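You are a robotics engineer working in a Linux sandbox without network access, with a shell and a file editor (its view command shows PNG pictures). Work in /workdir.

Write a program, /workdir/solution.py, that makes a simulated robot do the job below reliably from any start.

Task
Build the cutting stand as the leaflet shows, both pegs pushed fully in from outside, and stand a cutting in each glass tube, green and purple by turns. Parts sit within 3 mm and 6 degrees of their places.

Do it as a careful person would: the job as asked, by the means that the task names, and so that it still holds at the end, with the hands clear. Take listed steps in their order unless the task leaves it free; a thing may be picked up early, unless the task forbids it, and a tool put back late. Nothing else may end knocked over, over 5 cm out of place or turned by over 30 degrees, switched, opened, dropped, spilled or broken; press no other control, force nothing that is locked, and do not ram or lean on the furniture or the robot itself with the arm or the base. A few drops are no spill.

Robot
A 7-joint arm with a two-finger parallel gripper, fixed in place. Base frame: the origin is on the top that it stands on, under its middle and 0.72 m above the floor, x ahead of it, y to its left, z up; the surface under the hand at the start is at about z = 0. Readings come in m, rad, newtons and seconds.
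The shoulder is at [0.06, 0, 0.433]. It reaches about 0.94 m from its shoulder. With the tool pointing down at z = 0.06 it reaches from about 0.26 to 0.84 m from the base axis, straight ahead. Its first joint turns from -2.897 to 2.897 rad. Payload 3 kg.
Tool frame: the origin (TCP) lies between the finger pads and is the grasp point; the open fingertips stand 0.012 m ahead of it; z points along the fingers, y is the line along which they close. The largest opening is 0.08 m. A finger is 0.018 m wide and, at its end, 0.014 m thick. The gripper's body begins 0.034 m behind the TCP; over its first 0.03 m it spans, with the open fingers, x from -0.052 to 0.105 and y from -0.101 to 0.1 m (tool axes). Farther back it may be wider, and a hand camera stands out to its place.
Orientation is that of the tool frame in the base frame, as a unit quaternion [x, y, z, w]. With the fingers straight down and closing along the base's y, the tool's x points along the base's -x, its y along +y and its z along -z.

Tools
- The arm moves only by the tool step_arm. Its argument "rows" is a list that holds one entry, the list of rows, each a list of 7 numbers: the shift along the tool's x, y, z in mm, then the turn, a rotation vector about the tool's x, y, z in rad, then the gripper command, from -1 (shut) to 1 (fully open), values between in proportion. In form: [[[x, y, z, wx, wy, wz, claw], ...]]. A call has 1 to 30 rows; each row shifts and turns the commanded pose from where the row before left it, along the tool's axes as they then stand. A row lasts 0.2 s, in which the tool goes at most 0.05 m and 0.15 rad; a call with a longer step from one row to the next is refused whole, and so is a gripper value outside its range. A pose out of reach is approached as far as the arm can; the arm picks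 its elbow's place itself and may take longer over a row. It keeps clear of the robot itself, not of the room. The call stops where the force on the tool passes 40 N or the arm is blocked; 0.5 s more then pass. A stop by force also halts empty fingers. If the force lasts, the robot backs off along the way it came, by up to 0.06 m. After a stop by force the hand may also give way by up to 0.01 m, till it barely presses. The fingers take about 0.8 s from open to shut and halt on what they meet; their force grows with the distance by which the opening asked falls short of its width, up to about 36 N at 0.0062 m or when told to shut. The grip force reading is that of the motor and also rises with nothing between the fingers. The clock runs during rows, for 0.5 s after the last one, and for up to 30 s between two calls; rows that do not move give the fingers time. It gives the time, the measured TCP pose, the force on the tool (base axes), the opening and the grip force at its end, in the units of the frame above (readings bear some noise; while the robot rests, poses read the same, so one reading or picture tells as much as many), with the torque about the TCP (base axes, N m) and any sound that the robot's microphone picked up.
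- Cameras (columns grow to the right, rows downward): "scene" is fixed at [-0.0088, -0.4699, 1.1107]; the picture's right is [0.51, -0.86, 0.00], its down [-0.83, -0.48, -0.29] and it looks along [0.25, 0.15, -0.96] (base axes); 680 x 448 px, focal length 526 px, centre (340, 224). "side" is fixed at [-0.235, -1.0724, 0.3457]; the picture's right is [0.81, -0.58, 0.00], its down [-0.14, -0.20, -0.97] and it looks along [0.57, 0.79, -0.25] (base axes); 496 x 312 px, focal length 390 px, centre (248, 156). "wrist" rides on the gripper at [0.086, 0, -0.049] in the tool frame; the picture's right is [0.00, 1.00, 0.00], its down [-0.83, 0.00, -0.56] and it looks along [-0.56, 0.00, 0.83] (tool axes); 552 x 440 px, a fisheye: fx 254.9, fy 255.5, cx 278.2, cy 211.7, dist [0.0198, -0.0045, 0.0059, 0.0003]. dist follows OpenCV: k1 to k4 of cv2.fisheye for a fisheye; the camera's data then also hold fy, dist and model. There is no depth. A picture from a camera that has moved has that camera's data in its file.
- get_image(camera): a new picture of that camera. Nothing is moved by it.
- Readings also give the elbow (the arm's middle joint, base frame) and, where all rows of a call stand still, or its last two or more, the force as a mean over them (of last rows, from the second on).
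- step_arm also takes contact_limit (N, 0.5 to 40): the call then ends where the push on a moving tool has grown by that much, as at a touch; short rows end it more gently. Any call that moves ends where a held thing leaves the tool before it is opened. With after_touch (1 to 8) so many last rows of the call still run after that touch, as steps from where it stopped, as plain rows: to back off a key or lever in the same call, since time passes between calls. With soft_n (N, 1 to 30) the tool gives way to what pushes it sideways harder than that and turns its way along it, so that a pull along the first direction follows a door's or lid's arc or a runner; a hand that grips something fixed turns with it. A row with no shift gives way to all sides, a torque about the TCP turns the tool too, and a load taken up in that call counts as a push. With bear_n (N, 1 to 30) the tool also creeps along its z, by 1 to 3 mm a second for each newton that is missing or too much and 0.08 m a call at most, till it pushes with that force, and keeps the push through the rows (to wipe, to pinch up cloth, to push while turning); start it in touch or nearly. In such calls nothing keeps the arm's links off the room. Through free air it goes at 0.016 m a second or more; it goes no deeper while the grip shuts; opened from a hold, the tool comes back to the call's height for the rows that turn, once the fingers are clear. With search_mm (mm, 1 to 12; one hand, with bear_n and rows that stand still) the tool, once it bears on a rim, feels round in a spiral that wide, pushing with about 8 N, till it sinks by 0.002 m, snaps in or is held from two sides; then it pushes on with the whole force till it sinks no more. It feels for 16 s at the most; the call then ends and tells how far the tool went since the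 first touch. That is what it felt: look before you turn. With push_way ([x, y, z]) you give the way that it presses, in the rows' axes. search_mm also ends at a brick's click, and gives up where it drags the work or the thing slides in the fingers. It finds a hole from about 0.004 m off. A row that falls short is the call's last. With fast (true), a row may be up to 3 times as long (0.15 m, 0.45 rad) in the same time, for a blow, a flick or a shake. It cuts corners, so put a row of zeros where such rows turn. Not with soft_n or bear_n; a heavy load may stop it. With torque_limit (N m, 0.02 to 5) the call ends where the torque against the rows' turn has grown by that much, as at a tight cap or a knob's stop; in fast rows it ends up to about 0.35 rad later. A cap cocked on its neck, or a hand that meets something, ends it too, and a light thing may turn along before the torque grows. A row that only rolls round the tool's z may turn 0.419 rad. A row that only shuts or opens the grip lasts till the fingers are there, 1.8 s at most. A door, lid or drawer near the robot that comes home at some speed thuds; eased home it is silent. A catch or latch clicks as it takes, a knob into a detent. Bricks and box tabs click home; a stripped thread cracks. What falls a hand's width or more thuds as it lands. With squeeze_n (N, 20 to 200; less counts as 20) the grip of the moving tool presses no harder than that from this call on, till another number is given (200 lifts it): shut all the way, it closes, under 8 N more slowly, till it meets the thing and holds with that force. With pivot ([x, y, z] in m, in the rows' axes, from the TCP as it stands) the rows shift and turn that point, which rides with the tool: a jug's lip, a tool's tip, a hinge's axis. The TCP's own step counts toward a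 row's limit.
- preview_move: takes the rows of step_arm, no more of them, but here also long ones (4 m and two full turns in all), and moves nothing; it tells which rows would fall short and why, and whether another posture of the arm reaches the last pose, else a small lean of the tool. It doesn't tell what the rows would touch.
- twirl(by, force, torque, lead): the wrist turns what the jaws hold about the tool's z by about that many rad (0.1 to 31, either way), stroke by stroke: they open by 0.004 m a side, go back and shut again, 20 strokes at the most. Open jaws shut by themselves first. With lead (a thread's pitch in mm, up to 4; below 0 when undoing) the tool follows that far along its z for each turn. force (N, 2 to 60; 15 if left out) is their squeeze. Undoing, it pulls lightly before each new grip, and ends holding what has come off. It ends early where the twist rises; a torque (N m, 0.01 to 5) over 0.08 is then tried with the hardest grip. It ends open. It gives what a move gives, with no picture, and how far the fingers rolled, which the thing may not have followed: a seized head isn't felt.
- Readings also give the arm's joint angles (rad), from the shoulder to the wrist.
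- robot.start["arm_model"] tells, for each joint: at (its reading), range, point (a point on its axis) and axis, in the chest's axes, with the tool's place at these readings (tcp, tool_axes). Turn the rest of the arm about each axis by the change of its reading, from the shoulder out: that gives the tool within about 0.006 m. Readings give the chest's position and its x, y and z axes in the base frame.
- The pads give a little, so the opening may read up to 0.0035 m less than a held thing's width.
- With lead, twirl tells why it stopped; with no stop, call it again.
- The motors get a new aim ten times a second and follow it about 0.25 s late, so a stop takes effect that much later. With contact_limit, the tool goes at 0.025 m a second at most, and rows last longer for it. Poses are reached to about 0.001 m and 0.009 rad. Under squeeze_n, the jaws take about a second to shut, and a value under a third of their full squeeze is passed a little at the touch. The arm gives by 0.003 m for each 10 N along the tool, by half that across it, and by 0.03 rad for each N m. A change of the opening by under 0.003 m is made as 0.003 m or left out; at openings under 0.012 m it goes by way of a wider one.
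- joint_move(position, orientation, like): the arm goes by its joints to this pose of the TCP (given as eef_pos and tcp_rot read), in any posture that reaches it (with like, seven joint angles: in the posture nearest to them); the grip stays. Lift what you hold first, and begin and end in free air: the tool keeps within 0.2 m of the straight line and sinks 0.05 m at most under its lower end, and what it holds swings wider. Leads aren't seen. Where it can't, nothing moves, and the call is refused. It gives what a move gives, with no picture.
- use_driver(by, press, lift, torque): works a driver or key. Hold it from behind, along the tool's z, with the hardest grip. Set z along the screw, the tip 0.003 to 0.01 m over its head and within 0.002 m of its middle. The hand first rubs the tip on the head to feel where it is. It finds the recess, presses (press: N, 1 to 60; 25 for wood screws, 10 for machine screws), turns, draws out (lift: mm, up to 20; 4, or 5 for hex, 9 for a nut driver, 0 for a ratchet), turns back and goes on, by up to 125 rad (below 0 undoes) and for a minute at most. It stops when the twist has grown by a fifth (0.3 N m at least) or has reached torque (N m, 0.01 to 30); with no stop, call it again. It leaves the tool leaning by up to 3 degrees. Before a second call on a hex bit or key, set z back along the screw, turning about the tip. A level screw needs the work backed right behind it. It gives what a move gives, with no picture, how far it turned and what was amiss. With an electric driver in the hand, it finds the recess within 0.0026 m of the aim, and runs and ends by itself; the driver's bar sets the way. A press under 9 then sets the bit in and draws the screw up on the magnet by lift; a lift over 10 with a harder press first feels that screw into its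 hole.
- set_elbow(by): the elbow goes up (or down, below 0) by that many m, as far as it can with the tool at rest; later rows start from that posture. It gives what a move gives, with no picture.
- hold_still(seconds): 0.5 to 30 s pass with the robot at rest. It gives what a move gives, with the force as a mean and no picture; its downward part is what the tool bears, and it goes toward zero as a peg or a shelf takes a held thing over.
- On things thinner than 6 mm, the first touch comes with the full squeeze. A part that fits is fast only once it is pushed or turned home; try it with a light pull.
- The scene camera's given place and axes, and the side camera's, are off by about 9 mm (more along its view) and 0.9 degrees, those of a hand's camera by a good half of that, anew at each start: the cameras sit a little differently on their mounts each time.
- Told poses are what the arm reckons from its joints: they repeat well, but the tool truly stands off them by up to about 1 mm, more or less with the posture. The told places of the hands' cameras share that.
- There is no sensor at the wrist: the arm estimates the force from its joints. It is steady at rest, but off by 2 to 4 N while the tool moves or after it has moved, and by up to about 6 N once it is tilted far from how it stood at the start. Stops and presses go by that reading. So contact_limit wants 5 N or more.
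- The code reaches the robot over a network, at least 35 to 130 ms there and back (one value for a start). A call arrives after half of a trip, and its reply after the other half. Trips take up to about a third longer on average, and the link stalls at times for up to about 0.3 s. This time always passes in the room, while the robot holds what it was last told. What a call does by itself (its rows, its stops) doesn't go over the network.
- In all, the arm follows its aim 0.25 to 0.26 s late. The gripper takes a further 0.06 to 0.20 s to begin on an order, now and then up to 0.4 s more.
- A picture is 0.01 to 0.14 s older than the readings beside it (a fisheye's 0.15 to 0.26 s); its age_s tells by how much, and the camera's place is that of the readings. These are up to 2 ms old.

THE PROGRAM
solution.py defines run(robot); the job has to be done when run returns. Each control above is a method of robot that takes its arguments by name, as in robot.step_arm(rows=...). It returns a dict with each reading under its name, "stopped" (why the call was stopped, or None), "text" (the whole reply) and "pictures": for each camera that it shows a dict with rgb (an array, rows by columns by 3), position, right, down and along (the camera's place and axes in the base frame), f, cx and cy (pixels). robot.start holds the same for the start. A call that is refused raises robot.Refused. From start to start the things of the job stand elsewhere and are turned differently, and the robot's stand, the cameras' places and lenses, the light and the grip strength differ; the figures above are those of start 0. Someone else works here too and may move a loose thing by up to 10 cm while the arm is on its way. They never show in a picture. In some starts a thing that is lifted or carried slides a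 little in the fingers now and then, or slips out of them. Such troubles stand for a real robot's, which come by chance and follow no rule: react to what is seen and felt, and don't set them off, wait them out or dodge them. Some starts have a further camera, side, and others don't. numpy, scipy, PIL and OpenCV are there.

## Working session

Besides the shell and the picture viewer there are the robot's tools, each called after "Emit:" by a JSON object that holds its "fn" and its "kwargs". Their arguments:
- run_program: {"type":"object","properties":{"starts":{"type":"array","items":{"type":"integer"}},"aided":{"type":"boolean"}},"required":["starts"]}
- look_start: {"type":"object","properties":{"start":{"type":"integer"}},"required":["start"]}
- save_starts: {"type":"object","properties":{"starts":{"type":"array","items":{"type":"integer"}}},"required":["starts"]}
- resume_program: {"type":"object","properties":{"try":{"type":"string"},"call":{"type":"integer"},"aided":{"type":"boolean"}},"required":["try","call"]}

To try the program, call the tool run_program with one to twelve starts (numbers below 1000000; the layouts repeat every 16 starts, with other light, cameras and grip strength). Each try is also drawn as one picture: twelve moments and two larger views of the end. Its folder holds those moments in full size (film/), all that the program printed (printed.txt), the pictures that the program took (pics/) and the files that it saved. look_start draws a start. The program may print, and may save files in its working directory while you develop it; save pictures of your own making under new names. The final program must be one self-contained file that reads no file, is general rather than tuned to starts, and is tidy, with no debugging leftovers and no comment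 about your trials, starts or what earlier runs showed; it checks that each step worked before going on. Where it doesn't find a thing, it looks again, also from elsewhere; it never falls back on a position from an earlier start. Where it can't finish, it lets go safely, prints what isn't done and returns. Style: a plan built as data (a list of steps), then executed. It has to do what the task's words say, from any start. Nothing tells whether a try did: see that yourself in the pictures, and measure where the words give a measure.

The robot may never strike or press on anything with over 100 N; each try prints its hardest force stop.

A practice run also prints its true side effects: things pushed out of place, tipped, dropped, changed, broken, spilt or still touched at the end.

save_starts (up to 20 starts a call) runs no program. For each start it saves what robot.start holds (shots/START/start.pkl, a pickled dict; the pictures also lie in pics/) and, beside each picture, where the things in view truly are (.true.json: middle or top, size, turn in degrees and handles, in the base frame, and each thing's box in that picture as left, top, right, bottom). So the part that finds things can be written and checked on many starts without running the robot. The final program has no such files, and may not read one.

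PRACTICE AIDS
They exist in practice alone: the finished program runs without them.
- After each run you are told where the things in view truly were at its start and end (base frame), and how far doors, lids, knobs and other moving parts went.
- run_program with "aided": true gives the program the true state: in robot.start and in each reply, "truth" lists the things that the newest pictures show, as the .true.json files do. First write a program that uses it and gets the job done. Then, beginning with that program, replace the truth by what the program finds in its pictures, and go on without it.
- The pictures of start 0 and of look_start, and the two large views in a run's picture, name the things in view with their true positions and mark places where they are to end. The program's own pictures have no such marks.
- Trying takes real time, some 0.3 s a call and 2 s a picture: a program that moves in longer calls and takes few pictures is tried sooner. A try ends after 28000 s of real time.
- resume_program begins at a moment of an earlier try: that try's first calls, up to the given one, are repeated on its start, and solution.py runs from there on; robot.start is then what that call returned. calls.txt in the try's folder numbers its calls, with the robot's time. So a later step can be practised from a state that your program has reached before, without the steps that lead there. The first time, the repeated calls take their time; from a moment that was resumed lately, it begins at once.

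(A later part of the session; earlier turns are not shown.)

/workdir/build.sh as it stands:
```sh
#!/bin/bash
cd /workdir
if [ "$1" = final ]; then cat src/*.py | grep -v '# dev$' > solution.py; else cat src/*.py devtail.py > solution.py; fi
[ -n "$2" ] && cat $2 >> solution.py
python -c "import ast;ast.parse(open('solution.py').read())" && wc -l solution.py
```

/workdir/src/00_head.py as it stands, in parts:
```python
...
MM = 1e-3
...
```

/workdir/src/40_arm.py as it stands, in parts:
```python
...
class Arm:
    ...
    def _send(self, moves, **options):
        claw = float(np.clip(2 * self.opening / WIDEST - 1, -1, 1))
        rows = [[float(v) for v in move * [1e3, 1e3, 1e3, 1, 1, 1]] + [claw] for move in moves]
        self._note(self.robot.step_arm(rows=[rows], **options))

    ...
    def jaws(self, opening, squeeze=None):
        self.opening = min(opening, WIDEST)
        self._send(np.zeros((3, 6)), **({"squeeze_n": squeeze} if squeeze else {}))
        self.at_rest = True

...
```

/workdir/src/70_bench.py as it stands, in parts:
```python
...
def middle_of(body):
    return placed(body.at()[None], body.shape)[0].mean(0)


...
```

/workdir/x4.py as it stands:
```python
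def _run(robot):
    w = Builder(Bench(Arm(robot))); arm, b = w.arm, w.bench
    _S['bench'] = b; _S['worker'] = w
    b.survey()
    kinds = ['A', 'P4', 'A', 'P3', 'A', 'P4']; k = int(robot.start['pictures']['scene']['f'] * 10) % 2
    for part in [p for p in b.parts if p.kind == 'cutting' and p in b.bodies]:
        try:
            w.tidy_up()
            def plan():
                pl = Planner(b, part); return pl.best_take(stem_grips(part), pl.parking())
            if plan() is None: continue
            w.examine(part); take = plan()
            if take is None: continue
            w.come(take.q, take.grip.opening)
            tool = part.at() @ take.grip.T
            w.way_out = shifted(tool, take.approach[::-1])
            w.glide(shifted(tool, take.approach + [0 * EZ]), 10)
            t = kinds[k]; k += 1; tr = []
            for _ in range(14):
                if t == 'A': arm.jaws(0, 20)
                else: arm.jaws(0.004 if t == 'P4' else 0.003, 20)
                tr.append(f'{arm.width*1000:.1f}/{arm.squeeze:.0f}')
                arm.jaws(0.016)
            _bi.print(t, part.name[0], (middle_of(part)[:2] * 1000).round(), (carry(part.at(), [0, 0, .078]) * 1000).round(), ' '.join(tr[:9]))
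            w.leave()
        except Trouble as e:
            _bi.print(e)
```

Emit:
{"fn": "run_program", "kwargs": {"starts": [1,5,9,12]}}

```text
start 1: the program ran to its end; ended at 371 s after 182 calls; force stops 0; side effects: cs cutting0 broken; cs cutting1 broken; cs cutting2 broken; cs cutting3 broken; picture: runs/021_start1/film.png
truly, at the start (base frame, m): cutting stand base middle [0.556, 0.071, 0.011], turned 50.0 degrees; stand end middle [0.293, -0.028, 0.067], turned 32.0 degrees; cross peg middle [0.396, -0.196, 0.015], turned -119.0 degrees; stand end middle [0.335, -0.096, 0.067], turned 32.0 degrees; cross peg middle [0.372, -0.158, 0.015], turned -119.0 degrees; lower rail middle [0.261, -0.148, 0.02], turned 122.0 degrees; top rail middle [0.187, -0.194, 0.02], turned 122.0 degrees; glass tube middle [0.689, 0.216, 0.066], turned 45.0 degrees; mint cutting middle [0.545, 0.285, 0.009], turned 15.0 degrees; glass tube middle [0.725, 0.251, 0.066], turned 45.0 degrees; inch plant cutting middle [0.652, 0.485, 0.011], turned -51.0 degrees; glass tube middle [0.76, 0.287, 0.066], turned 45.0 degrees; mint cutting middle [0.642, 0.334, 0.086], turned 45.0 degrees; glass tube middle [0.795, 0.322, 0.066], turned 45.0 degrees; inch plant cutting middle [0.697, 0.424, 0.056], turned -171.0 degrees; glass tube middle [0.831, 0.357, 0.066], turned 45.0 degrees
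truly, at the end (base frame, m): cutting stand base middle [0.556, 0.071, 0.011], turned 50.0 degrees; stand end middle [0.293, -0.028, 0.067], turned 32.0 degrees; cross peg middle [0.396, -0.196, 0.015], turned -119.0 degrees; stand end middle [0.335, -0.096, 0.067], turned 32.0 degrees; cross peg middle [0.372, -0.158, 0.015], turned -119.0 degrees; lower rail middle [0.261, -0.148, 0.02], turned 122.0 degrees; top rail middle [0.187, -0.194, 0.02], turned 122.0 degrees; glass tube middle [0.687, 0.218, 0.066], turned 45.0 degrees; mint cutting middle [0.545, 0.285, 0.009], turned 16.0 degrees; glass tube middle [0.722, 0.253, 0.066], turned 45.0 degrees; inch plant cutting middle [0.653, 0.487, 0.011], turned -51.0 degrees; glass tube middle [0.758, 0.288, 0.066], turned 45.0 degrees; mint cutting middle [0.639, 0.335, 0.086], turned 36.0 degrees; glass tube middle [0.793, 0.323, 0.066], turned 45.0 degrees; inch plant cutting middle [0.695, 0.429, 0.054], turned -173.0 degrees; glass tube middle [0.829, 0.358, 0.066], turned 45.0 degrees
P4 g [640. 334.] [639. 335.  82.] 4.2/5 4.2/9 4.6/2 4.6/4 4.6/7 4.2/10 4.2/4 4.6/1 3.0/42
A g [568. 248.] [544. 285.   8.] 3.0/19 3.0/20 3.0/18 3.0/19 3.0/18 3.0/19 3.0/19 2.7/17 3.0/19
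P3 p [674. 460.] [696. 427.  54.] 3.8/8 3.8/15 3.8/8 3.8/16 4.2/7 3.0/2 2.3/45 3.8/0 3.8/0
A p [623. 455.] [652. 488.  10.] 2.7/19 2.7/20 2.7/18 2.7/20 3.0/17 2.7/19 2.7/19 2.7/18 2.7/19
0 messages; last:  real 364

start 5: the program ran to its end; ended at 356 s after 184 calls; force stops 0; side effects: cs cutting0 broken; cs cutting1 broken; cs cutting2 broken; cs cutting4 broken; picture: runs/021_start5/film.png
truly, at the start (base frame, m): cutting stand base middle [0.409, -0.316, 0.011], turned -1.0 degrees; stand end middle [0.187, -0.194, 0.067], turned 1.0 degrees; cross peg middle [0.189, -0.391, 0.015], turned -150.0 degrees; stand end middle [0.188, -0.274, 0.067], turned 1.0 degrees; cross peg middle [0.188, -0.346, 0.015], turned -150.0 degrees; lower rail middle [0.098, -0.281, 0.02], turned 91.0 degrees; top rail middle [0.011, -0.282, 0.02], turned 91.0 degrees; glass tube middle [0.64, -0.335, 0.066], turned 0.0 degrees; mint cutting middle [0.59, -0.231, 0.014], turned 22.0 degrees; glass tube middle [0.69, -0.335, 0.066], turned 0.0 degrees; inch plant cutting middle [0.789, -0.218, 0.086], turned 0.0 degrees; glass tube middle [0.74, -0.335, 0.066], turned 0.0 degrees; mint cutting middle [0.639, -0.135, 0.014], turned -106.0 degrees; glass tube middle [0.79, -0.335, 0.066], turned 0.0 degrees; inch plant cutting middle [0.839, -0.218, 0.086], turned 0.0 degrees; glass tube middle [0.84, -0.335, 0.066], turned 0.0 degrees
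truly, at the end (base frame, m): cutting stand base middle [0.409, -0.316, 0.011], turned -1.0 degrees; stand end middle [0.187, -0.194, 0.067], turned 1.0 degrees; cross peg middle [0.189, -0.391, 0.015], turned -150.0 degrees; stand end middle [0.188, -0.274, 0.067], turned 1.0 degrees; cross peg middle [0.188, -0.346, 0.015], turned -150.0 degrees; lower rail middle [0.098, -0.281, 0.02], turned 91.0 degrees; top rail middle [0.011, -0.282, 0.02], turned 91.0 degrees; glass tube middle [0.64, -0.335, 0.066], turned 0.0 degrees; mint cutting middle [0.591, -0.232, 0.012], turned -168.0 degrees; glass tube middle [0.69, -0.335, 0.066], turned 0.0 degrees; inch plant cutting middle [0.787, -0.217, 0.086], turned -1.0 degrees; glass tube middle [0.74, -0.335, 0.066], turned 0.0 degrees; mint cutting middle [0.638, -0.134, 0.014], turned -111.0 degrees; glass tube middle [0.79, -0.335, 0.066], turned 0.0 degrees; inch plant cutting middle [0.838, -0.217, 0.086], turned 0.0 degrees; glass tube middle [0.84, -0.335, 0.066], turned 0.0 degrees
P4 g [ 604. -111.] [ 640. -136.   12.] 4.4/1 5.5/0 2.7/39 4.2/2 4.6/0 4.8/0 4.2/0 5.7/0 4.4/0
A g [ 577. -190.] [ 590. -232.   15.] 3.4/21 3.2/20 3.2/20 3.2/20 3.2/20 3.2/19 2.7/19 2.9/20 2.7/20
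P3 g [ 732. -114.] [ 775. -124.   12.] 2.9/42 4.2/0 2.3/41 3.8/1 3.4/10 2.1/41 2.3/42 3.2/10 3.2/10
A p [ 786. -217.] [ 787. -217.   86.] 2.9/22 2.9/20 2.9/21 2.9/20 2.9/22 2.9/21 2.7/21 2.7/21 2.7/20
0 messages; last:  real 360

start 9: the program ran to its end; ended at 269 s after 149 calls; force stops 0; side effects: none; picture: runs/021_start9/film.png
truly, at the start (base frame, m): cutting stand base middle [0.339, 0.368, 0.011], turned 106.0 degrees; stand end middle [0.2, 0.138, 0.067], turned 94.0 degrees; cross peg middle [0.396, 0.149, 0.015], turned -57.0 degrees; stand end middle [0.279, 0.143, 0.067], turned 94.0 degrees; cross peg middle [0.351, 0.147, 0.015], turned -57.0 degrees; lower rail middle [0.29, 0.054, 0.02], turned -176.0 degrees; top rail middle [0.296, -0.033, 0.02], turned -176.0 degrees; glass tube middle [0.335, 0.59, 0.066], turned 90.0 degrees; mint cutting middle [0.22, 0.553, 0.011], turned 76.0 degrees; glass tube middle [0.335, 0.64, 0.066], turned 90.0 degrees; inch plant cutting middle [0.221, 0.738, 0.086], turned 91.0 degrees; glass tube middle [0.335, 0.69, 0.066], turned 90.0 degrees; mint cutting middle [0.132, 0.661, 0.013], turned 131.0 degrees; glass tube middle [0.335, 0.74, 0.066], turned 90.0 degrees; inch plant cutting middle [0.267, 0.789, 0.039], turned -163.0 degrees; glass tube middle [0.335, 0.79, 0.066], turned 90.0 degrees
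truly, at the end (base frame, m): cutting stand base middle [0.339, 0.368, 0.011], turned 106.0 degrees; stand end middle [0.2, 0.138, 0.067], turned 94.0 degrees; cross peg middle [0.396, 0.149, 0.015], turned -57.0 degrees; stand end middle [0.279, 0.143, 0.067], turned 94.0 degrees; cross peg middle [0.351, 0.147, 0.015], turned -57.0 degrees; lower rail middle [0.29, 0.054, 0.02], turned -176.0 degrees; top rail middle [0.296, -0.033, 0.02], turned -176.0 degrees; glass tube middle [0.335, 0.59, 0.066], turned 90.0 degrees; mint cutting middle [0.221, 0.553, 0.01], turned 73.0 degrees; glass tube middle [0.335, 0.64, 0.066], turned 90.0 degrees; inch plant cutting middle [0.221, 0.738, 0.086], turned 91.0 degrees; glass tube middle [0.335, 0.69, 0.066], turned 90.0 degrees; mint cutting middle [0.133, 0.661, 0.013], turned 131.0 degrees; glass tube middle [0.335, 0.74, 0.066], turned 90.0 degrees; inch plant cutting middle [0.267, 0.789, 0.039], turned -161.0 degrees; glass tube middle [0.335, 0.79, 0.066], turned 90.0 degrees
A g [218. 691.] [218. 688.  84.] 3.2/23 3.2/23 3.6/18 3.2/22 3.2/23 3.2/20 3.2/22 3.2/23 3.2/23
P4 g [145. 701.] [132. 659.  14.] 3.6/22 3.6/22 4.4/3 3.6/23 4.4/3 3.2/23 4.4/2 3.6/23 3.6/23
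A g [263. 550.] [219. 552.  12.] 3.2/23 3.2/23 2.8/24 2.8/23 2.8/23 2.8/23 2.8/23 2.8/23 2.8/23
0 messages; last:  real 294

start 12: the program ran to its end; ended at 292 s after 149 calls; force stops 0; side effects: cs cutting3 broken; cs cutting4 broken; picture: runs/021_start12/film.png
truly, at the start (base frame, m): cutting stand base middle [0.328, 0.378, 0.011], turned 76.0 degrees; stand end middle [0.218, 0.131, 0.067], turned 85.0 degrees; cross peg middle [0.414, 0.115, 0.015], turned -65.0 degrees; stand end middle [0.297, 0.125, 0.067], turned 85.0 degrees; cross peg middle [0.369, 0.118, 0.015], turned -65.0 degrees; lower rail middle [0.295, 0.035, 0.02], turned 175.0 degrees; top rail middle [0.288, -0.052, 0.02], turned 175.0 degrees; glass tube middle [0.335, 0.59, 0.066], turned 90.0 degrees; mint cutting middle [0.129, 0.463, 0.009], turned 138.0 degrees; glass tube middle [0.335, 0.64, 0.066], turned 90.0 degrees; inch plant cutting middle [0.143, 0.684, 0.027], turned 169.0 degrees; glass tube middle [0.335, 0.69, 0.066], turned 90.0 degrees; mint cutting middle [0.132, 0.669, 0.013], turned 129.0 degrees; glass tube middle [0.335, 0.74, 0.066], turned 90.0 degrees; inch plant cutting middle [0.178, 0.84, 0.013], turned -50.0 degrees; glass tube middle [0.335, 0.79, 0.066], turned 90.0 degrees
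truly, at the end (base frame, m): cutting stand base middle [0.328, 0.378, 0.011], turned 76.0 degrees; stand end middle [0.218, 0.131, 0.067], turned 85.0 degrees; cross peg middle [0.414, 0.115, 0.015], turned -65.0 degrees; stand end middle [0.297, 0.125, 0.067], turned 85.0 degrees; cross peg middle [0.369, 0.118, 0.015], turned -65.0 degrees; lower rail middle [0.295, 0.035, 0.02], turned 175.0 degrees; top rail middle [0.288, -0.052, 0.02], turned 175.0 degrees; glass tube middle [0.335, 0.59, 0.066], turned 90.0 degrees; mint cutting middle [0.128, 0.464, 0.009], turned 135.0 degrees; glass tube middle [0.335, 0.64, 0.066], turned 90.0 degrees; inch plant cutting middle [0.138, 0.673, 0.026], turned 170.0 degrees; glass tube middle [0.335, 0.69, 0.066], turned 90.0 degrees; mint cutting middle [0.132, 0.67, 0.013], turned 129.0 degrees; glass tube middle [0.335, 0.74, 0.066], turned 90.0 degrees; inch plant cutting middle [0.177, 0.84, 0.013], turned -49.0 degrees; glass tube middle [0.335, 0.79, 0.066], turned 90.0 degrees
A g [152. 532.] [158. 576.  21.] 3.1/22 3.0/22 3.0/22 3.0/23 3.0/22 2.9/23 2.9/23 2.8/22 2.8/20
P4 g [150. 502.] [129. 463.  11.] 5.5/0 4.4/4 4.1/8 4.6/3 4.6/2 5.6/0 3.0/42 5.5/0 4.6/2
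A p [156. 803.] [178. 842.  12.] 2.9/21 2.8/21 3.0/17 2.6/21 2.9/19 2.5/22 2.8/20 2.9/17 2.6/21
0 messages; last:  real 306
```

```bash
cd /workdir && python - <<'E'
s=open('x4.py').read()
s=s.replace("kinds = ['A', 'P4', 'A', 'P3', 'A', 'P4']; k = int(robot.start['pictures']['scene']['f'] * 10) % 2","kinds = [4.0, 3.0, 2.0] * 3; k = int(robot.start['pictures']['scene']['f'] * 10) % 3")
s=s.replace("""                if t == 'A': arm.jaws(0, 20)
                else: arm.jaws(0.004 if t == 'P4' else 0.003, 20)
                tr.append(f'{arm.width*1000:.1f}/{arm.squeeze:.0f}')
""","""                arm.jaws(t * MM); a = f'{arm.width*1000:.1f}/{arm.squeeze:.0f}'
                arm._send(np.zeros((3, 6)))
                tr.append(a + f'>{arm.squeeze:.0f}')
""").replace("(middle_of(part)[:2] * 1000).round(), ","")
open('x4.py','w').write(s)
E
./build.sh dev x4.py
```

```text
2556 solution.py
```

Emit:
{"fn": "run_program", "kwargs": {"starts": [1,5,12]}}

```text
start 1: the program ran to its end; ended at 395 s after 239 calls; force stops 0; side effects: cs cutting1 broken; cs cutting2 broken; cs cutting3 broken; picture: runs/022_start1/film.png
truly, at the start (base frame, m): cutting stand base middle [0.556, 0.071, 0.011], turned 50.0 degrees; stand end middle [0.293, -0.028, 0.067], turned 32.0 degrees; cross peg middle [0.396, -0.196, 0.015], turned -119.0 degrees; stand end middle [0.335, -0.096, 0.067], turned 32.0 degrees; cross peg middle [0.372, -0.158, 0.015], turned -119.0 degrees; lower rail middle [0.261, -0.148, 0.02], turned 122.0 degrees; top rail middle [0.187, -0.194, 0.02], turned 122.0 degrees; glass tube middle [0.689, 0.216, 0.066], turned 45.0 degrees; mint cutting middle [0.545, 0.285, 0.009], turned 15.0 degrees; glass tube middle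 [0.725, 0.251, 0.066], turned 45.0 degrees; inch plant cutting middle [0.652, 0.485, 0.011], turned -51.0 degrees; glass tube middle [0.76, 0.287, 0.066], turned 45.0 degrees; mint cutting middle [0.642, 0.334, 0.086], turned 45.0 degrees; glass tube middle [0.795, 0.322, 0.066], turned 45.0 degrees; inch plant cutting middle [0.697, 0.424, 0.056], turned -171.0 degrees; glass tube middle [0.831, 0.357, 0.066], turned 45.0 degrees
truly, at the end (base frame, m): cutting stand base middle [0.556, 0.071, 0.011], turned 50.0 degrees; stand end middle [0.293, -0.028, 0.067], turned 32.0 degrees; cross peg middle [0.396, -0.196, 0.015], turned -119.0 degrees; stand end middle [0.335, -0.096, 0.067], turned 32.0 degrees; cross peg middle [0.372, -0.158, 0.015], turned -119.0 degrees; lower rail middle [0.261, -0.148, 0.02], turned 122.0 degrees; top rail middle [0.187, -0.194, 0.02], turned 122.0 degrees; glass tube middle [0.688, 0.217, 0.066], turned 45.0 degrees; mint cutting middle [0.546, 0.284, 0.009], turned 16.0 degrees; glass tube middle [0.723, 0.252, 0.066], turned 45.0 degrees; inch plant cutting middle [0.652, 0.484, 0.011], turned -50.0 degrees; glass tube middle [0.759, 0.287, 0.066], turned 45.0 degrees; mint cutting middle [0.639, 0.334, 0.086], turned 41.0 degrees; glass tube middle [0.794, 0.323, 0.066], turned 45.0 degrees; inch plant cutting middle [0.696, 0.427, 0.055], turned -172.0 degrees; glass tube middle [0.83, 0.358, 0.066], turned 45.0 degrees
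3.0 g [639. 335.  82.] 2.7/40>37 3.4/5>4 3.4/4>3 1.9/44>45 3.4/0>1 3.4/2>2 3.0/3>3 3.0/4>4 3.0/4>4
2.0 g [544. 286.   8.] 3.4/13>14 3.4/13>13 3.4/13>13 3.4/13>14 3.4/13>14 3.4/13>13 3.4/13>13 3.4/10>10 3.4/10>10
4.0 p [697. 426.  53.] 4.2/3>3 2.7/40>37 4.2/0>0 4.6/0>0 4.6/0>0 3.8/2>1 3.8/1>1 3.8/1>0 4.2/1>1
3.0 p [652. 488.   9.] 4.2/5>5 3.8/8>8 2.3/42>40 1.9/45>44 3.4/3>1 3.0/3>2 3.0/4>4 3.8/0>0 3.8/0>0
0 messages; last:  real 432

start 5: the program ran to its end; ended at 393 s after 241 calls; force stops 0; side effects: cs cutting1 broken; cs cutting2 broken; cs cutting4 broken; picture: runs/022_start5/film.png
truly, at the start (base frame, m): cutting stand base middle [0.409, -0.316, 0.011], turned -1.0 degrees; stand end middle [0.187, -0.194, 0.067], turned 1.0 degrees; cross peg middle [0.189, -0.391, 0.015], turned -150.0 degrees; stand end middle [0.188, -0.274, 0.067], turned 1.0 degrees; cross peg middle [0.188, -0.346, 0.015], turned -150.0 degrees; lower rail middle [0.098, -0.281, 0.02], turned 91.0 degrees; top rail middle [0.011, -0.282, 0.02], turned 91.0 degrees; glass tube middle [0.64, -0.335, 0.066], turned 0.0 degrees; mint cutting middle [0.59, -0.231, 0.014], turned 22.0 degrees; glass tube middle [0.69, -0.335, 0.066], turned 0.0 degrees; inch plant cutting middle [0.789, -0.218, 0.086], turned 0.0 degrees; glass tube middle [0.74, -0.335, 0.066], turned 0.0 degrees; mint cutting middle [0.639, -0.135, 0.014], turned -106.0 degrees; glass tube middle [0.79, -0.335, 0.066], turned 0.0 degrees; inch plant cutting middle [0.839, -0.218, 0.086], turned 0.0 degrees; glass tube middle [0.84, -0.335, 0.066], turned 0.0 degrees
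truly, at the end (base frame, m): cutting stand base middle [0.409, -0.316, 0.011], turned -1.0 degrees; stand end middle [0.187, -0.194, 0.067], turned 1.0 degrees; cross peg middle [0.189, -0.391, 0.015], turned -150.0 degrees; stand end middle [0.188, -0.274, 0.067], turned 1.0 degrees; cross peg middle [0.188, -0.346, 0.015], turned -150.0 degrees; lower rail middle [0.098, -0.281, 0.02], turned 91.0 degrees; top rail middle [0.011, -0.282, 0.02], turned 91.0 degrees; glass tube middle [0.64, -0.335, 0.066], turned 0.0 degrees; mint cutting middle [0.591, -0.232, 0.013], turned -167.0 degrees; glass tube middle [0.69, -0.335, 0.066], turned 0.0 degrees; inch plant cutting middle [0.787, -0.217, 0.086], turned 1.0 degrees; glass tube middle [0.74, -0.335, 0.066], turned 0.0 degrees; mint cutting middle [0.638, -0.133, 0.014], turned -108.0 degrees; glass tube middle [0.79, -0.335, 0.066], turned 0.0 degrees; inch plant cutting middle [0.839, -0.218, 0.086], turned 0.0 degrees; glass tube middle [0.84, -0.335, 0.066], turned 0.0 degrees
2.0 g [ 591. -233.   14.] 3.8/12>12 3.8/12>13 3.8/13>13 3.6/12>12 3.6/13>13 3.6/13>12 3.6/13>13 3.6/13>13 3.6/10>10
4.0 g [ 640. -137.   13.] 2.7/36>35 4.8/0>0 4.2/2>2 4.2/0>1 4.4/0>0 4.6/0>0 4.0/2>2 4.2/1>0 4.2/0>0
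3.0 g [ 775. -124.   14.] 2.3/40>37 6.1/4>3 3.6/3>3 3.6/0>2 3.6/1>42 3.4/2>1 3.4/3>2 3.4/2>3 3.4/3>3
2.0 p [ 788. -218.   86.] 3.6/12>13 3.6/13>13 3.6/10>12 3.6/9>9 3.4/10>10 3.4/10>11 3.6/10>10 3.4/10>10 3.4/10>9
0 messages; last:  real 479

start 12: the program ran to its end; ended at 371 s after 211 calls; force stops 0; side effects: cs cutting4 broken; picture: runs/022_start12/film.png
truly, at the start (base frame, m): cutting stand base middle [0.328, 0.378, 0.011], turned 76.0 degrees; stand end middle [0.218, 0.131, 0.067], turned 85.0 degrees; cross peg middle [0.414, 0.115, 0.015], turned -65.0 degrees; stand end middle [0.297, 0.125, 0.067], turned 85.0 degrees; cross peg middle [0.369, 0.118, 0.015], turned -65.0 degrees; lower rail middle [0.295, 0.035, 0.02], turned 175.0 degrees; top rail middle [0.288, -0.052, 0.02], turned 175.0 degrees; glass tube middle [0.335, 0.59, 0.066], turned 90.0 degrees; mint cutting middle [0.129, 0.463, 0.009], turned 138.0 degrees; glass tube middle [0.335, 0.64, 0.066], turned 90.0 degrees; inch plant cutting middle [0.143, 0.684, 0.027], turned 169.0 degrees; glass tube middle [0.335, 0.69, 0.066], turned 90.0 degrees; mint cutting middle [0.132, 0.669, 0.013], turned 129.0 degrees; glass tube middle [0.335, 0.74, 0.066], turned 90.0 degrees; inch plant cutting middle [0.178, 0.84, 0.013], turned -50.0 degrees; glass tube middle [0.335, 0.79, 0.066], turned 90.0 degrees
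truly, at the end (base frame, m): cutting stand base middle [0.328, 0.378, 0.011], turned 76.0 degrees; stand end middle [0.218, 0.131, 0.067], turned 85.0 degrees; cross peg middle [0.414, 0.115, 0.015], turned -65.0 degrees; stand end middle [0.297, 0.125, 0.067], turned 85.0 degrees; cross peg middle [0.369, 0.118, 0.015], turned -65.0 degrees; lower rail middle [0.295, 0.035, 0.02], turned 175.0 degrees; top rail middle [0.288, -0.052, 0.02], turned 175.0 degrees; glass tube middle [0.335, 0.59, 0.066], turned 90.0 degrees; mint cutting middle [0.13, 0.466, 0.009], turned 135.0 degrees; glass tube middle [0.335, 0.64, 0.066], turned 90.0 degrees; inch plant cutting middle [0.144, 0.656, 0.013], turned 135.0 degrees; glass tube middle [0.335, 0.69, 0.066], turned 90.0 degrees; mint cutting middle [0.132, 0.672, 0.013], turned 129.0 degrees; glass tube middle [0.335, 0.74, 0.066], turned 90.0 degrees; inch plant cutting middle [0.178, 0.84, 0.013], turned -51.0 degrees; glass tube middle [0.335, 0.79, 0.066], turned 90.0 degrees
4.0 g [157. 570.  20.] 3.0/41>39 3.8/4>4 4.1/2>1 4.2/1>1 4.4/0>0 4.8/0>0 4.1/2>2 4.2/0>1 4.6/0>0
3.0 g [128. 461.   9.] 3.6/0>4 3.5/7>7 4.0/4>4 2.4/43>44 3.8/5>4 3.8/2>4 3.8/2>5 3.7/2>4 3.8/2>4
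the purple cutting isn't where it was
2.0 p [178. 841.  12.] 3.8/10>10 3.8/11>10 3.7/11>11 3.7/11>10 3.7/11>10 3.7/12>11 3.7/11>11 3.7/12>11 3.7/11>11
0 messages; last:  real 481
```

```bash
cd /workdir && sed -i 's/kinds = \[4.0, 3.0, 2.0\] \* 3/kinds = [1.0, 1.5, 2.0] * 3/' x4.py && ./build.sh dev x4.py
```

```text
2556 solution.py
```

Emit:
{"fn": "run_program", "kwargs": {"starts": [17,21,9]}}

```text
start 17: the program ran to its end; ended at 393 s after 243 calls; force stops 0; side effects: cs cutting0 broken; cs cutting2 broken; cs cutting3 broken; picture: runs/023_start17/film.png
truly, at the start (base frame, m): cutting stand base middle [0.556, 0.071, 0.011], turned 50.0 degrees; stand end middle [0.293, -0.028, 0.067], turned 32.0 degrees; cross peg middle [0.396, -0.196, 0.015], turned -119.0 degrees; stand end middle [0.335, -0.096, 0.067], turned 32.0 degrees; cross peg middle [0.372, -0.158, 0.015], turned -119.0 degrees; lower rail middle [0.261, -0.148, 0.02], turned 122.0 degrees; top rail middle [0.187, -0.194, 0.02], turned 122.0 degrees; glass tube middle [0.689, 0.216, 0.066], turned 45.0 degrees; mint cutting middle [0.545, 0.285, 0.009], turned 15.0 degrees; glass tube middle [0.725, 0.251, 0.066], turned 45.0 degrees; inch plant cutting middle [0.652, 0.485, 0.011], turned -51.0 degrees; glass tube middle [0.76, 0.287, 0.066], turned 45.0 degrees; mint cutting middle [0.642, 0.334, 0.086], turned 45.0 degrees; glass tube middle [0.795, 0.322, 0.066], turned 45.0 degrees; inch plant cutting middle [0.697, 0.424, 0.056], turned -171.0 degrees; glass tube middle [0.831, 0.357, 0.066], turned 45.0 degrees
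truly, at the end (base frame, m): cutting stand base middle [0.556, 0.071, 0.011], turned 50.0 degrees; stand end middle [0.293, -0.028, 0.067], turned 32.0 degrees; cross peg middle [0.396, -0.196, 0.015], turned -119.0 degrees; stand end middle [0.335, -0.096, 0.067], turned 32.0 degrees; cross peg middle [0.372, -0.158, 0.015], turned -119.0 degrees; lower rail middle [0.261, -0.148, 0.02], turned 122.0 degrees; top rail middle [0.187, -0.194, 0.02], turned 122.0 degrees; glass tube middle [0.688, 0.217, 0.066], turned 45.0 degrees; mint cutting middle [0.545, 0.285, 0.009], turned 17.0 degrees; glass tube middle [0.724, 0.252, 0.066], turned 45.0 degrees; inch plant cutting middle [0.65, 0.492, 0.011], turned -48.0 degrees; glass tube middle [0.759, 0.287, 0.066], turned 45.0 degrees; mint cutting middle [0.64, 0.334, 0.086], turned 42.0 degrees; glass tube middle [0.795, 0.322, 0.066], turned 45.0 degrees; inch plant cutting middle [0.691, 0.433, 0.048], turned 85.0 degrees; glass tube middle [0.83, 0.358, 0.066], turned 45.0 degrees
1.0 g [640. 334.  87.] 2.7/31>31 2.1/30>31 2.1/31>32 2.1/31>31 2.1/31>32 2.1/30>31 2.1/31>31 2.1/31>31 2.1/31>31
1.5 g [543. 286.  10.] 2.7/31>31 2.1/31>31 2.1/31>31 2.1/31>31 1.8/32>30 1.8/31>31 2.1/31>31 1.8/31>31 1.8/31>31
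2.0 p [653. 487.  11.] 3.3/7>7 3.6/8>7 3.6/7>6 3.3/7>8 3.3/7>7 3.3/7>7 3.3/7>8 3.3/8>7 3.3/8>7
1.0 p [697. 423.  56.] 2.4/31>31 2.1/31>32 1.8/31>31 1.8/31>31 1.8/31>31 1.8/31>31 2.7/31>31 2.4/31>32 2.4/31>31
0 messages; last:  real 441

start 21: the program ran to its end; ended at 411 s after 241 calls; force stops 0; side effects: cs cutting2 broken; cs cutting4 broken; picture: runs/023_start21/film.png
truly, at the start (base frame, m): cutting stand base middle [0.41, -0.316, 0.011], turned -1.0 degrees; stand end middle [0.187, -0.194, 0.067], turned 1.0 degrees; cross peg middle [0.189, -0.391, 0.015], turned -150.0 degrees; stand end middle [0.188, -0.274, 0.067], turned 1.0 degrees; cross peg middle [0.188, -0.346, 0.015], turned -150.0 degrees; lower rail middle [0.098, -0.28, 0.02], turned 91.0 degrees; top rail middle [0.011, -0.282, 0.02], turned 91.0 degrees; glass tube middle [0.64, -0.335, 0.066], turned 0.0 degrees; mint cutting middle [0.59, -0.231, 0.014], turned 22.0 degrees; glass tube middle [0.69, -0.335, 0.066], turned 0.0 degrees; inch plant cutting middle [0.79, -0.218, 0.086], turned 0.0 degrees; glass tube middle [0.74, -0.335, 0.066], turned 0.0 degrees; mint cutting middle [0.639, -0.135, 0.014], turned -106.0 degrees; glass tube middle [0.79, -0.335, 0.066], turned 0.0 degrees; inch plant cutting middle [0.839, -0.218, 0.086], turned 0.0 degrees; glass tube middle [0.84, -0.335, 0.066], turned 0.0 degrees
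truly, at the end (base frame, m): cutting stand base middle [0.41, -0.316, 0.011], turned -1.0 degrees; stand end middle [0.187, -0.194, 0.067], turned 1.0 degrees; cross peg middle [0.189, -0.391, 0.015], turned -150.0 degrees; stand end middle [0.188, -0.274, 0.067], turned 1.0 degrees; cross peg middle [0.188, -0.346, 0.015], turned -150.0 degrees; lower rail middle [0.098, -0.28, 0.02], turned 91.0 degrees; top rail middle [0.011, -0.282, 0.02], turned 91.0 degrees; glass tube middle [0.64, -0.335, 0.066], turned 0.0 degrees; mint cutting middle [0.596, -0.231, 0.013], turned -176.0 degrees; glass tube middle [0.69, -0.335, 0.066], turned 0.0 degrees; inch plant cutting middle [0.788, -0.217, 0.086], turned 3.0 degrees; glass tube middle [0.74, -0.335, 0.066], turned 0.0 degrees; mint cutting middle [0.639, -0.134, 0.014], turned -112.0 degrees; glass tube middle [0.79, -0.335, 0.066], turned 0.0 degrees; inch plant cutting middle [0.839, -0.218, 0.086], turned 0.0 degrees; glass tube middle [0.84, -0.335, 0.066], turned 0.0 degrees
2.0 g [ 591. -232.   14.] 3.8/10>9 3.8/9>9 3.8/9>9 3.8/9>9 3.8/10>9 3.8/10>9 3.8/8>7 3.8/7>7 3.8/8>8
1.0 g [ 641. -136.   13.] 3.2/25>25 3.2/25>25 2.8/25>25 2.8/25>25 2.8/25>26 2.8/25>25 2.8/25>25 2.8/25>25 2.8/25>25
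1.5 g [ 775. -123.   13.] 2.8/25>26 2.4/25>25 2.4/25>24 2.4/25>25 2.4/25>25 2.4/25>25 2.4/25>25 2.4/25>24 2.4/24>26
2.0 p [ 787. -217.   87.] 3.8/10>9 3.8/7>8 3.8/10>10 3.8/9>9 3.8/7>7 3.8/7>8 3.8/7>8 3.8/7>8 3.8/8>8
0 messages; last:  real 487

start 9: the program ran to its end; ended at 308 s after 191 calls; force stops 1, the hardest at 40 N; side effects: cs cutting0 broken; picture: runs/023_start9/film.png
truly, at the start (base frame, m): cutting stand base middle [0.339, 0.368, 0.011], turned 106.0 degrees; stand end middle [0.2, 0.138, 0.067], turned 94.0 degrees; cross peg middle [0.396, 0.149, 0.015], turned -57.0 degrees; stand end middle [0.279, 0.143, 0.067], turned 94.0 degrees; cross peg middle [0.351, 0.147, 0.015], turned -57.0 degrees; lower rail middle [0.29, 0.054, 0.02], turned -176.0 degrees; top rail middle [0.296, -0.033, 0.02], turned -176.0 degrees; glass tube middle [0.335, 0.59, 0.066], turned 90.0 degrees; mint cutting middle [0.22, 0.553, 0.011], turned 76.0 degrees; glass tube middle [0.335, 0.64, 0.066], turned 90.0 degrees; inch plant cutting middle [0.221, 0.738, 0.086], turned 91.0 degrees; glass tube middle [0.335, 0.69, 0.066], turned 90.0 degrees; mint cutting middle [0.132, 0.661, 0.013], turned 131.0 degrees; glass tube middle [0.335, 0.74, 0.066], turned 90.0 degrees; inch plant cutting middle [0.267, 0.789, 0.039], turned -163.0 degrees; glass tube middle [0.335, 0.79, 0.066], turned 90.0 degrees
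truly, at the end (base frame, m): cutting stand base middle [0.339, 0.368, 0.011], turned 106.0 degrees; stand end middle [0.2, 0.138, 0.067], turned 94.0 degrees; cross peg middle [0.396, 0.149, 0.015], turned -57.0 degrees; stand end middle [0.279, 0.143, 0.067], turned 94.0 degrees; cross peg middle [0.351, 0.147, 0.015], turned -57.0 degrees; lower rail middle [0.29, 0.054, 0.02], turned -176.0 degrees; top rail middle [0.296, -0.033, 0.02], turned -176.0 degrees; glass tube middle [0.336, 0.591, 0.066], turned 90.0 degrees; mint cutting middle [0.223, 0.555, 0.01], turned 73.0 degrees; glass tube middle [0.336, 0.641, 0.066], turned 90.0 degrees; inch plant cutting middle [0.222, 0.739, 0.086], turned 92.0 degrees; glass tube middle [0.336, 0.691, 0.066], turned 90.0 degrees; mint cutting middle [0.134, 0.66, 0.013], turned 128.0 degrees; glass tube middle [0.336, 0.741, 0.066], turned 90.0 degrees; inch plant cutting middle [0.268, 0.792, 0.039], turned -159.0 degrees; glass tube middle [0.336, 0.791, 0.066], turned 90.0 degrees
2.0 g [218. 688.  85.] 4.0/7>6 4.0/6>7 4.0/6>7 4.0/7>7 4.0/7>7 4.4/6>5 4.0/7>7 4.4/6>5 4.0/6>8
1.0 g [133. 659.  13.] 3.2/23>23 3.2/23>23 3.2/23>23 3.2/23>23 3.2/23>23 3.2/23>23 3.2/23>23 2.8/23>23 2.8/23>23
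1.5 g [219. 553.  13.] 3.2/23>23 2.8/23>23 2.8/23>23 2.8/23>23 2.8/23>23 2.8/24>23 0.0/18>18 0.0/18>18 0.0/18>18
0 messages; last:  real 365
```

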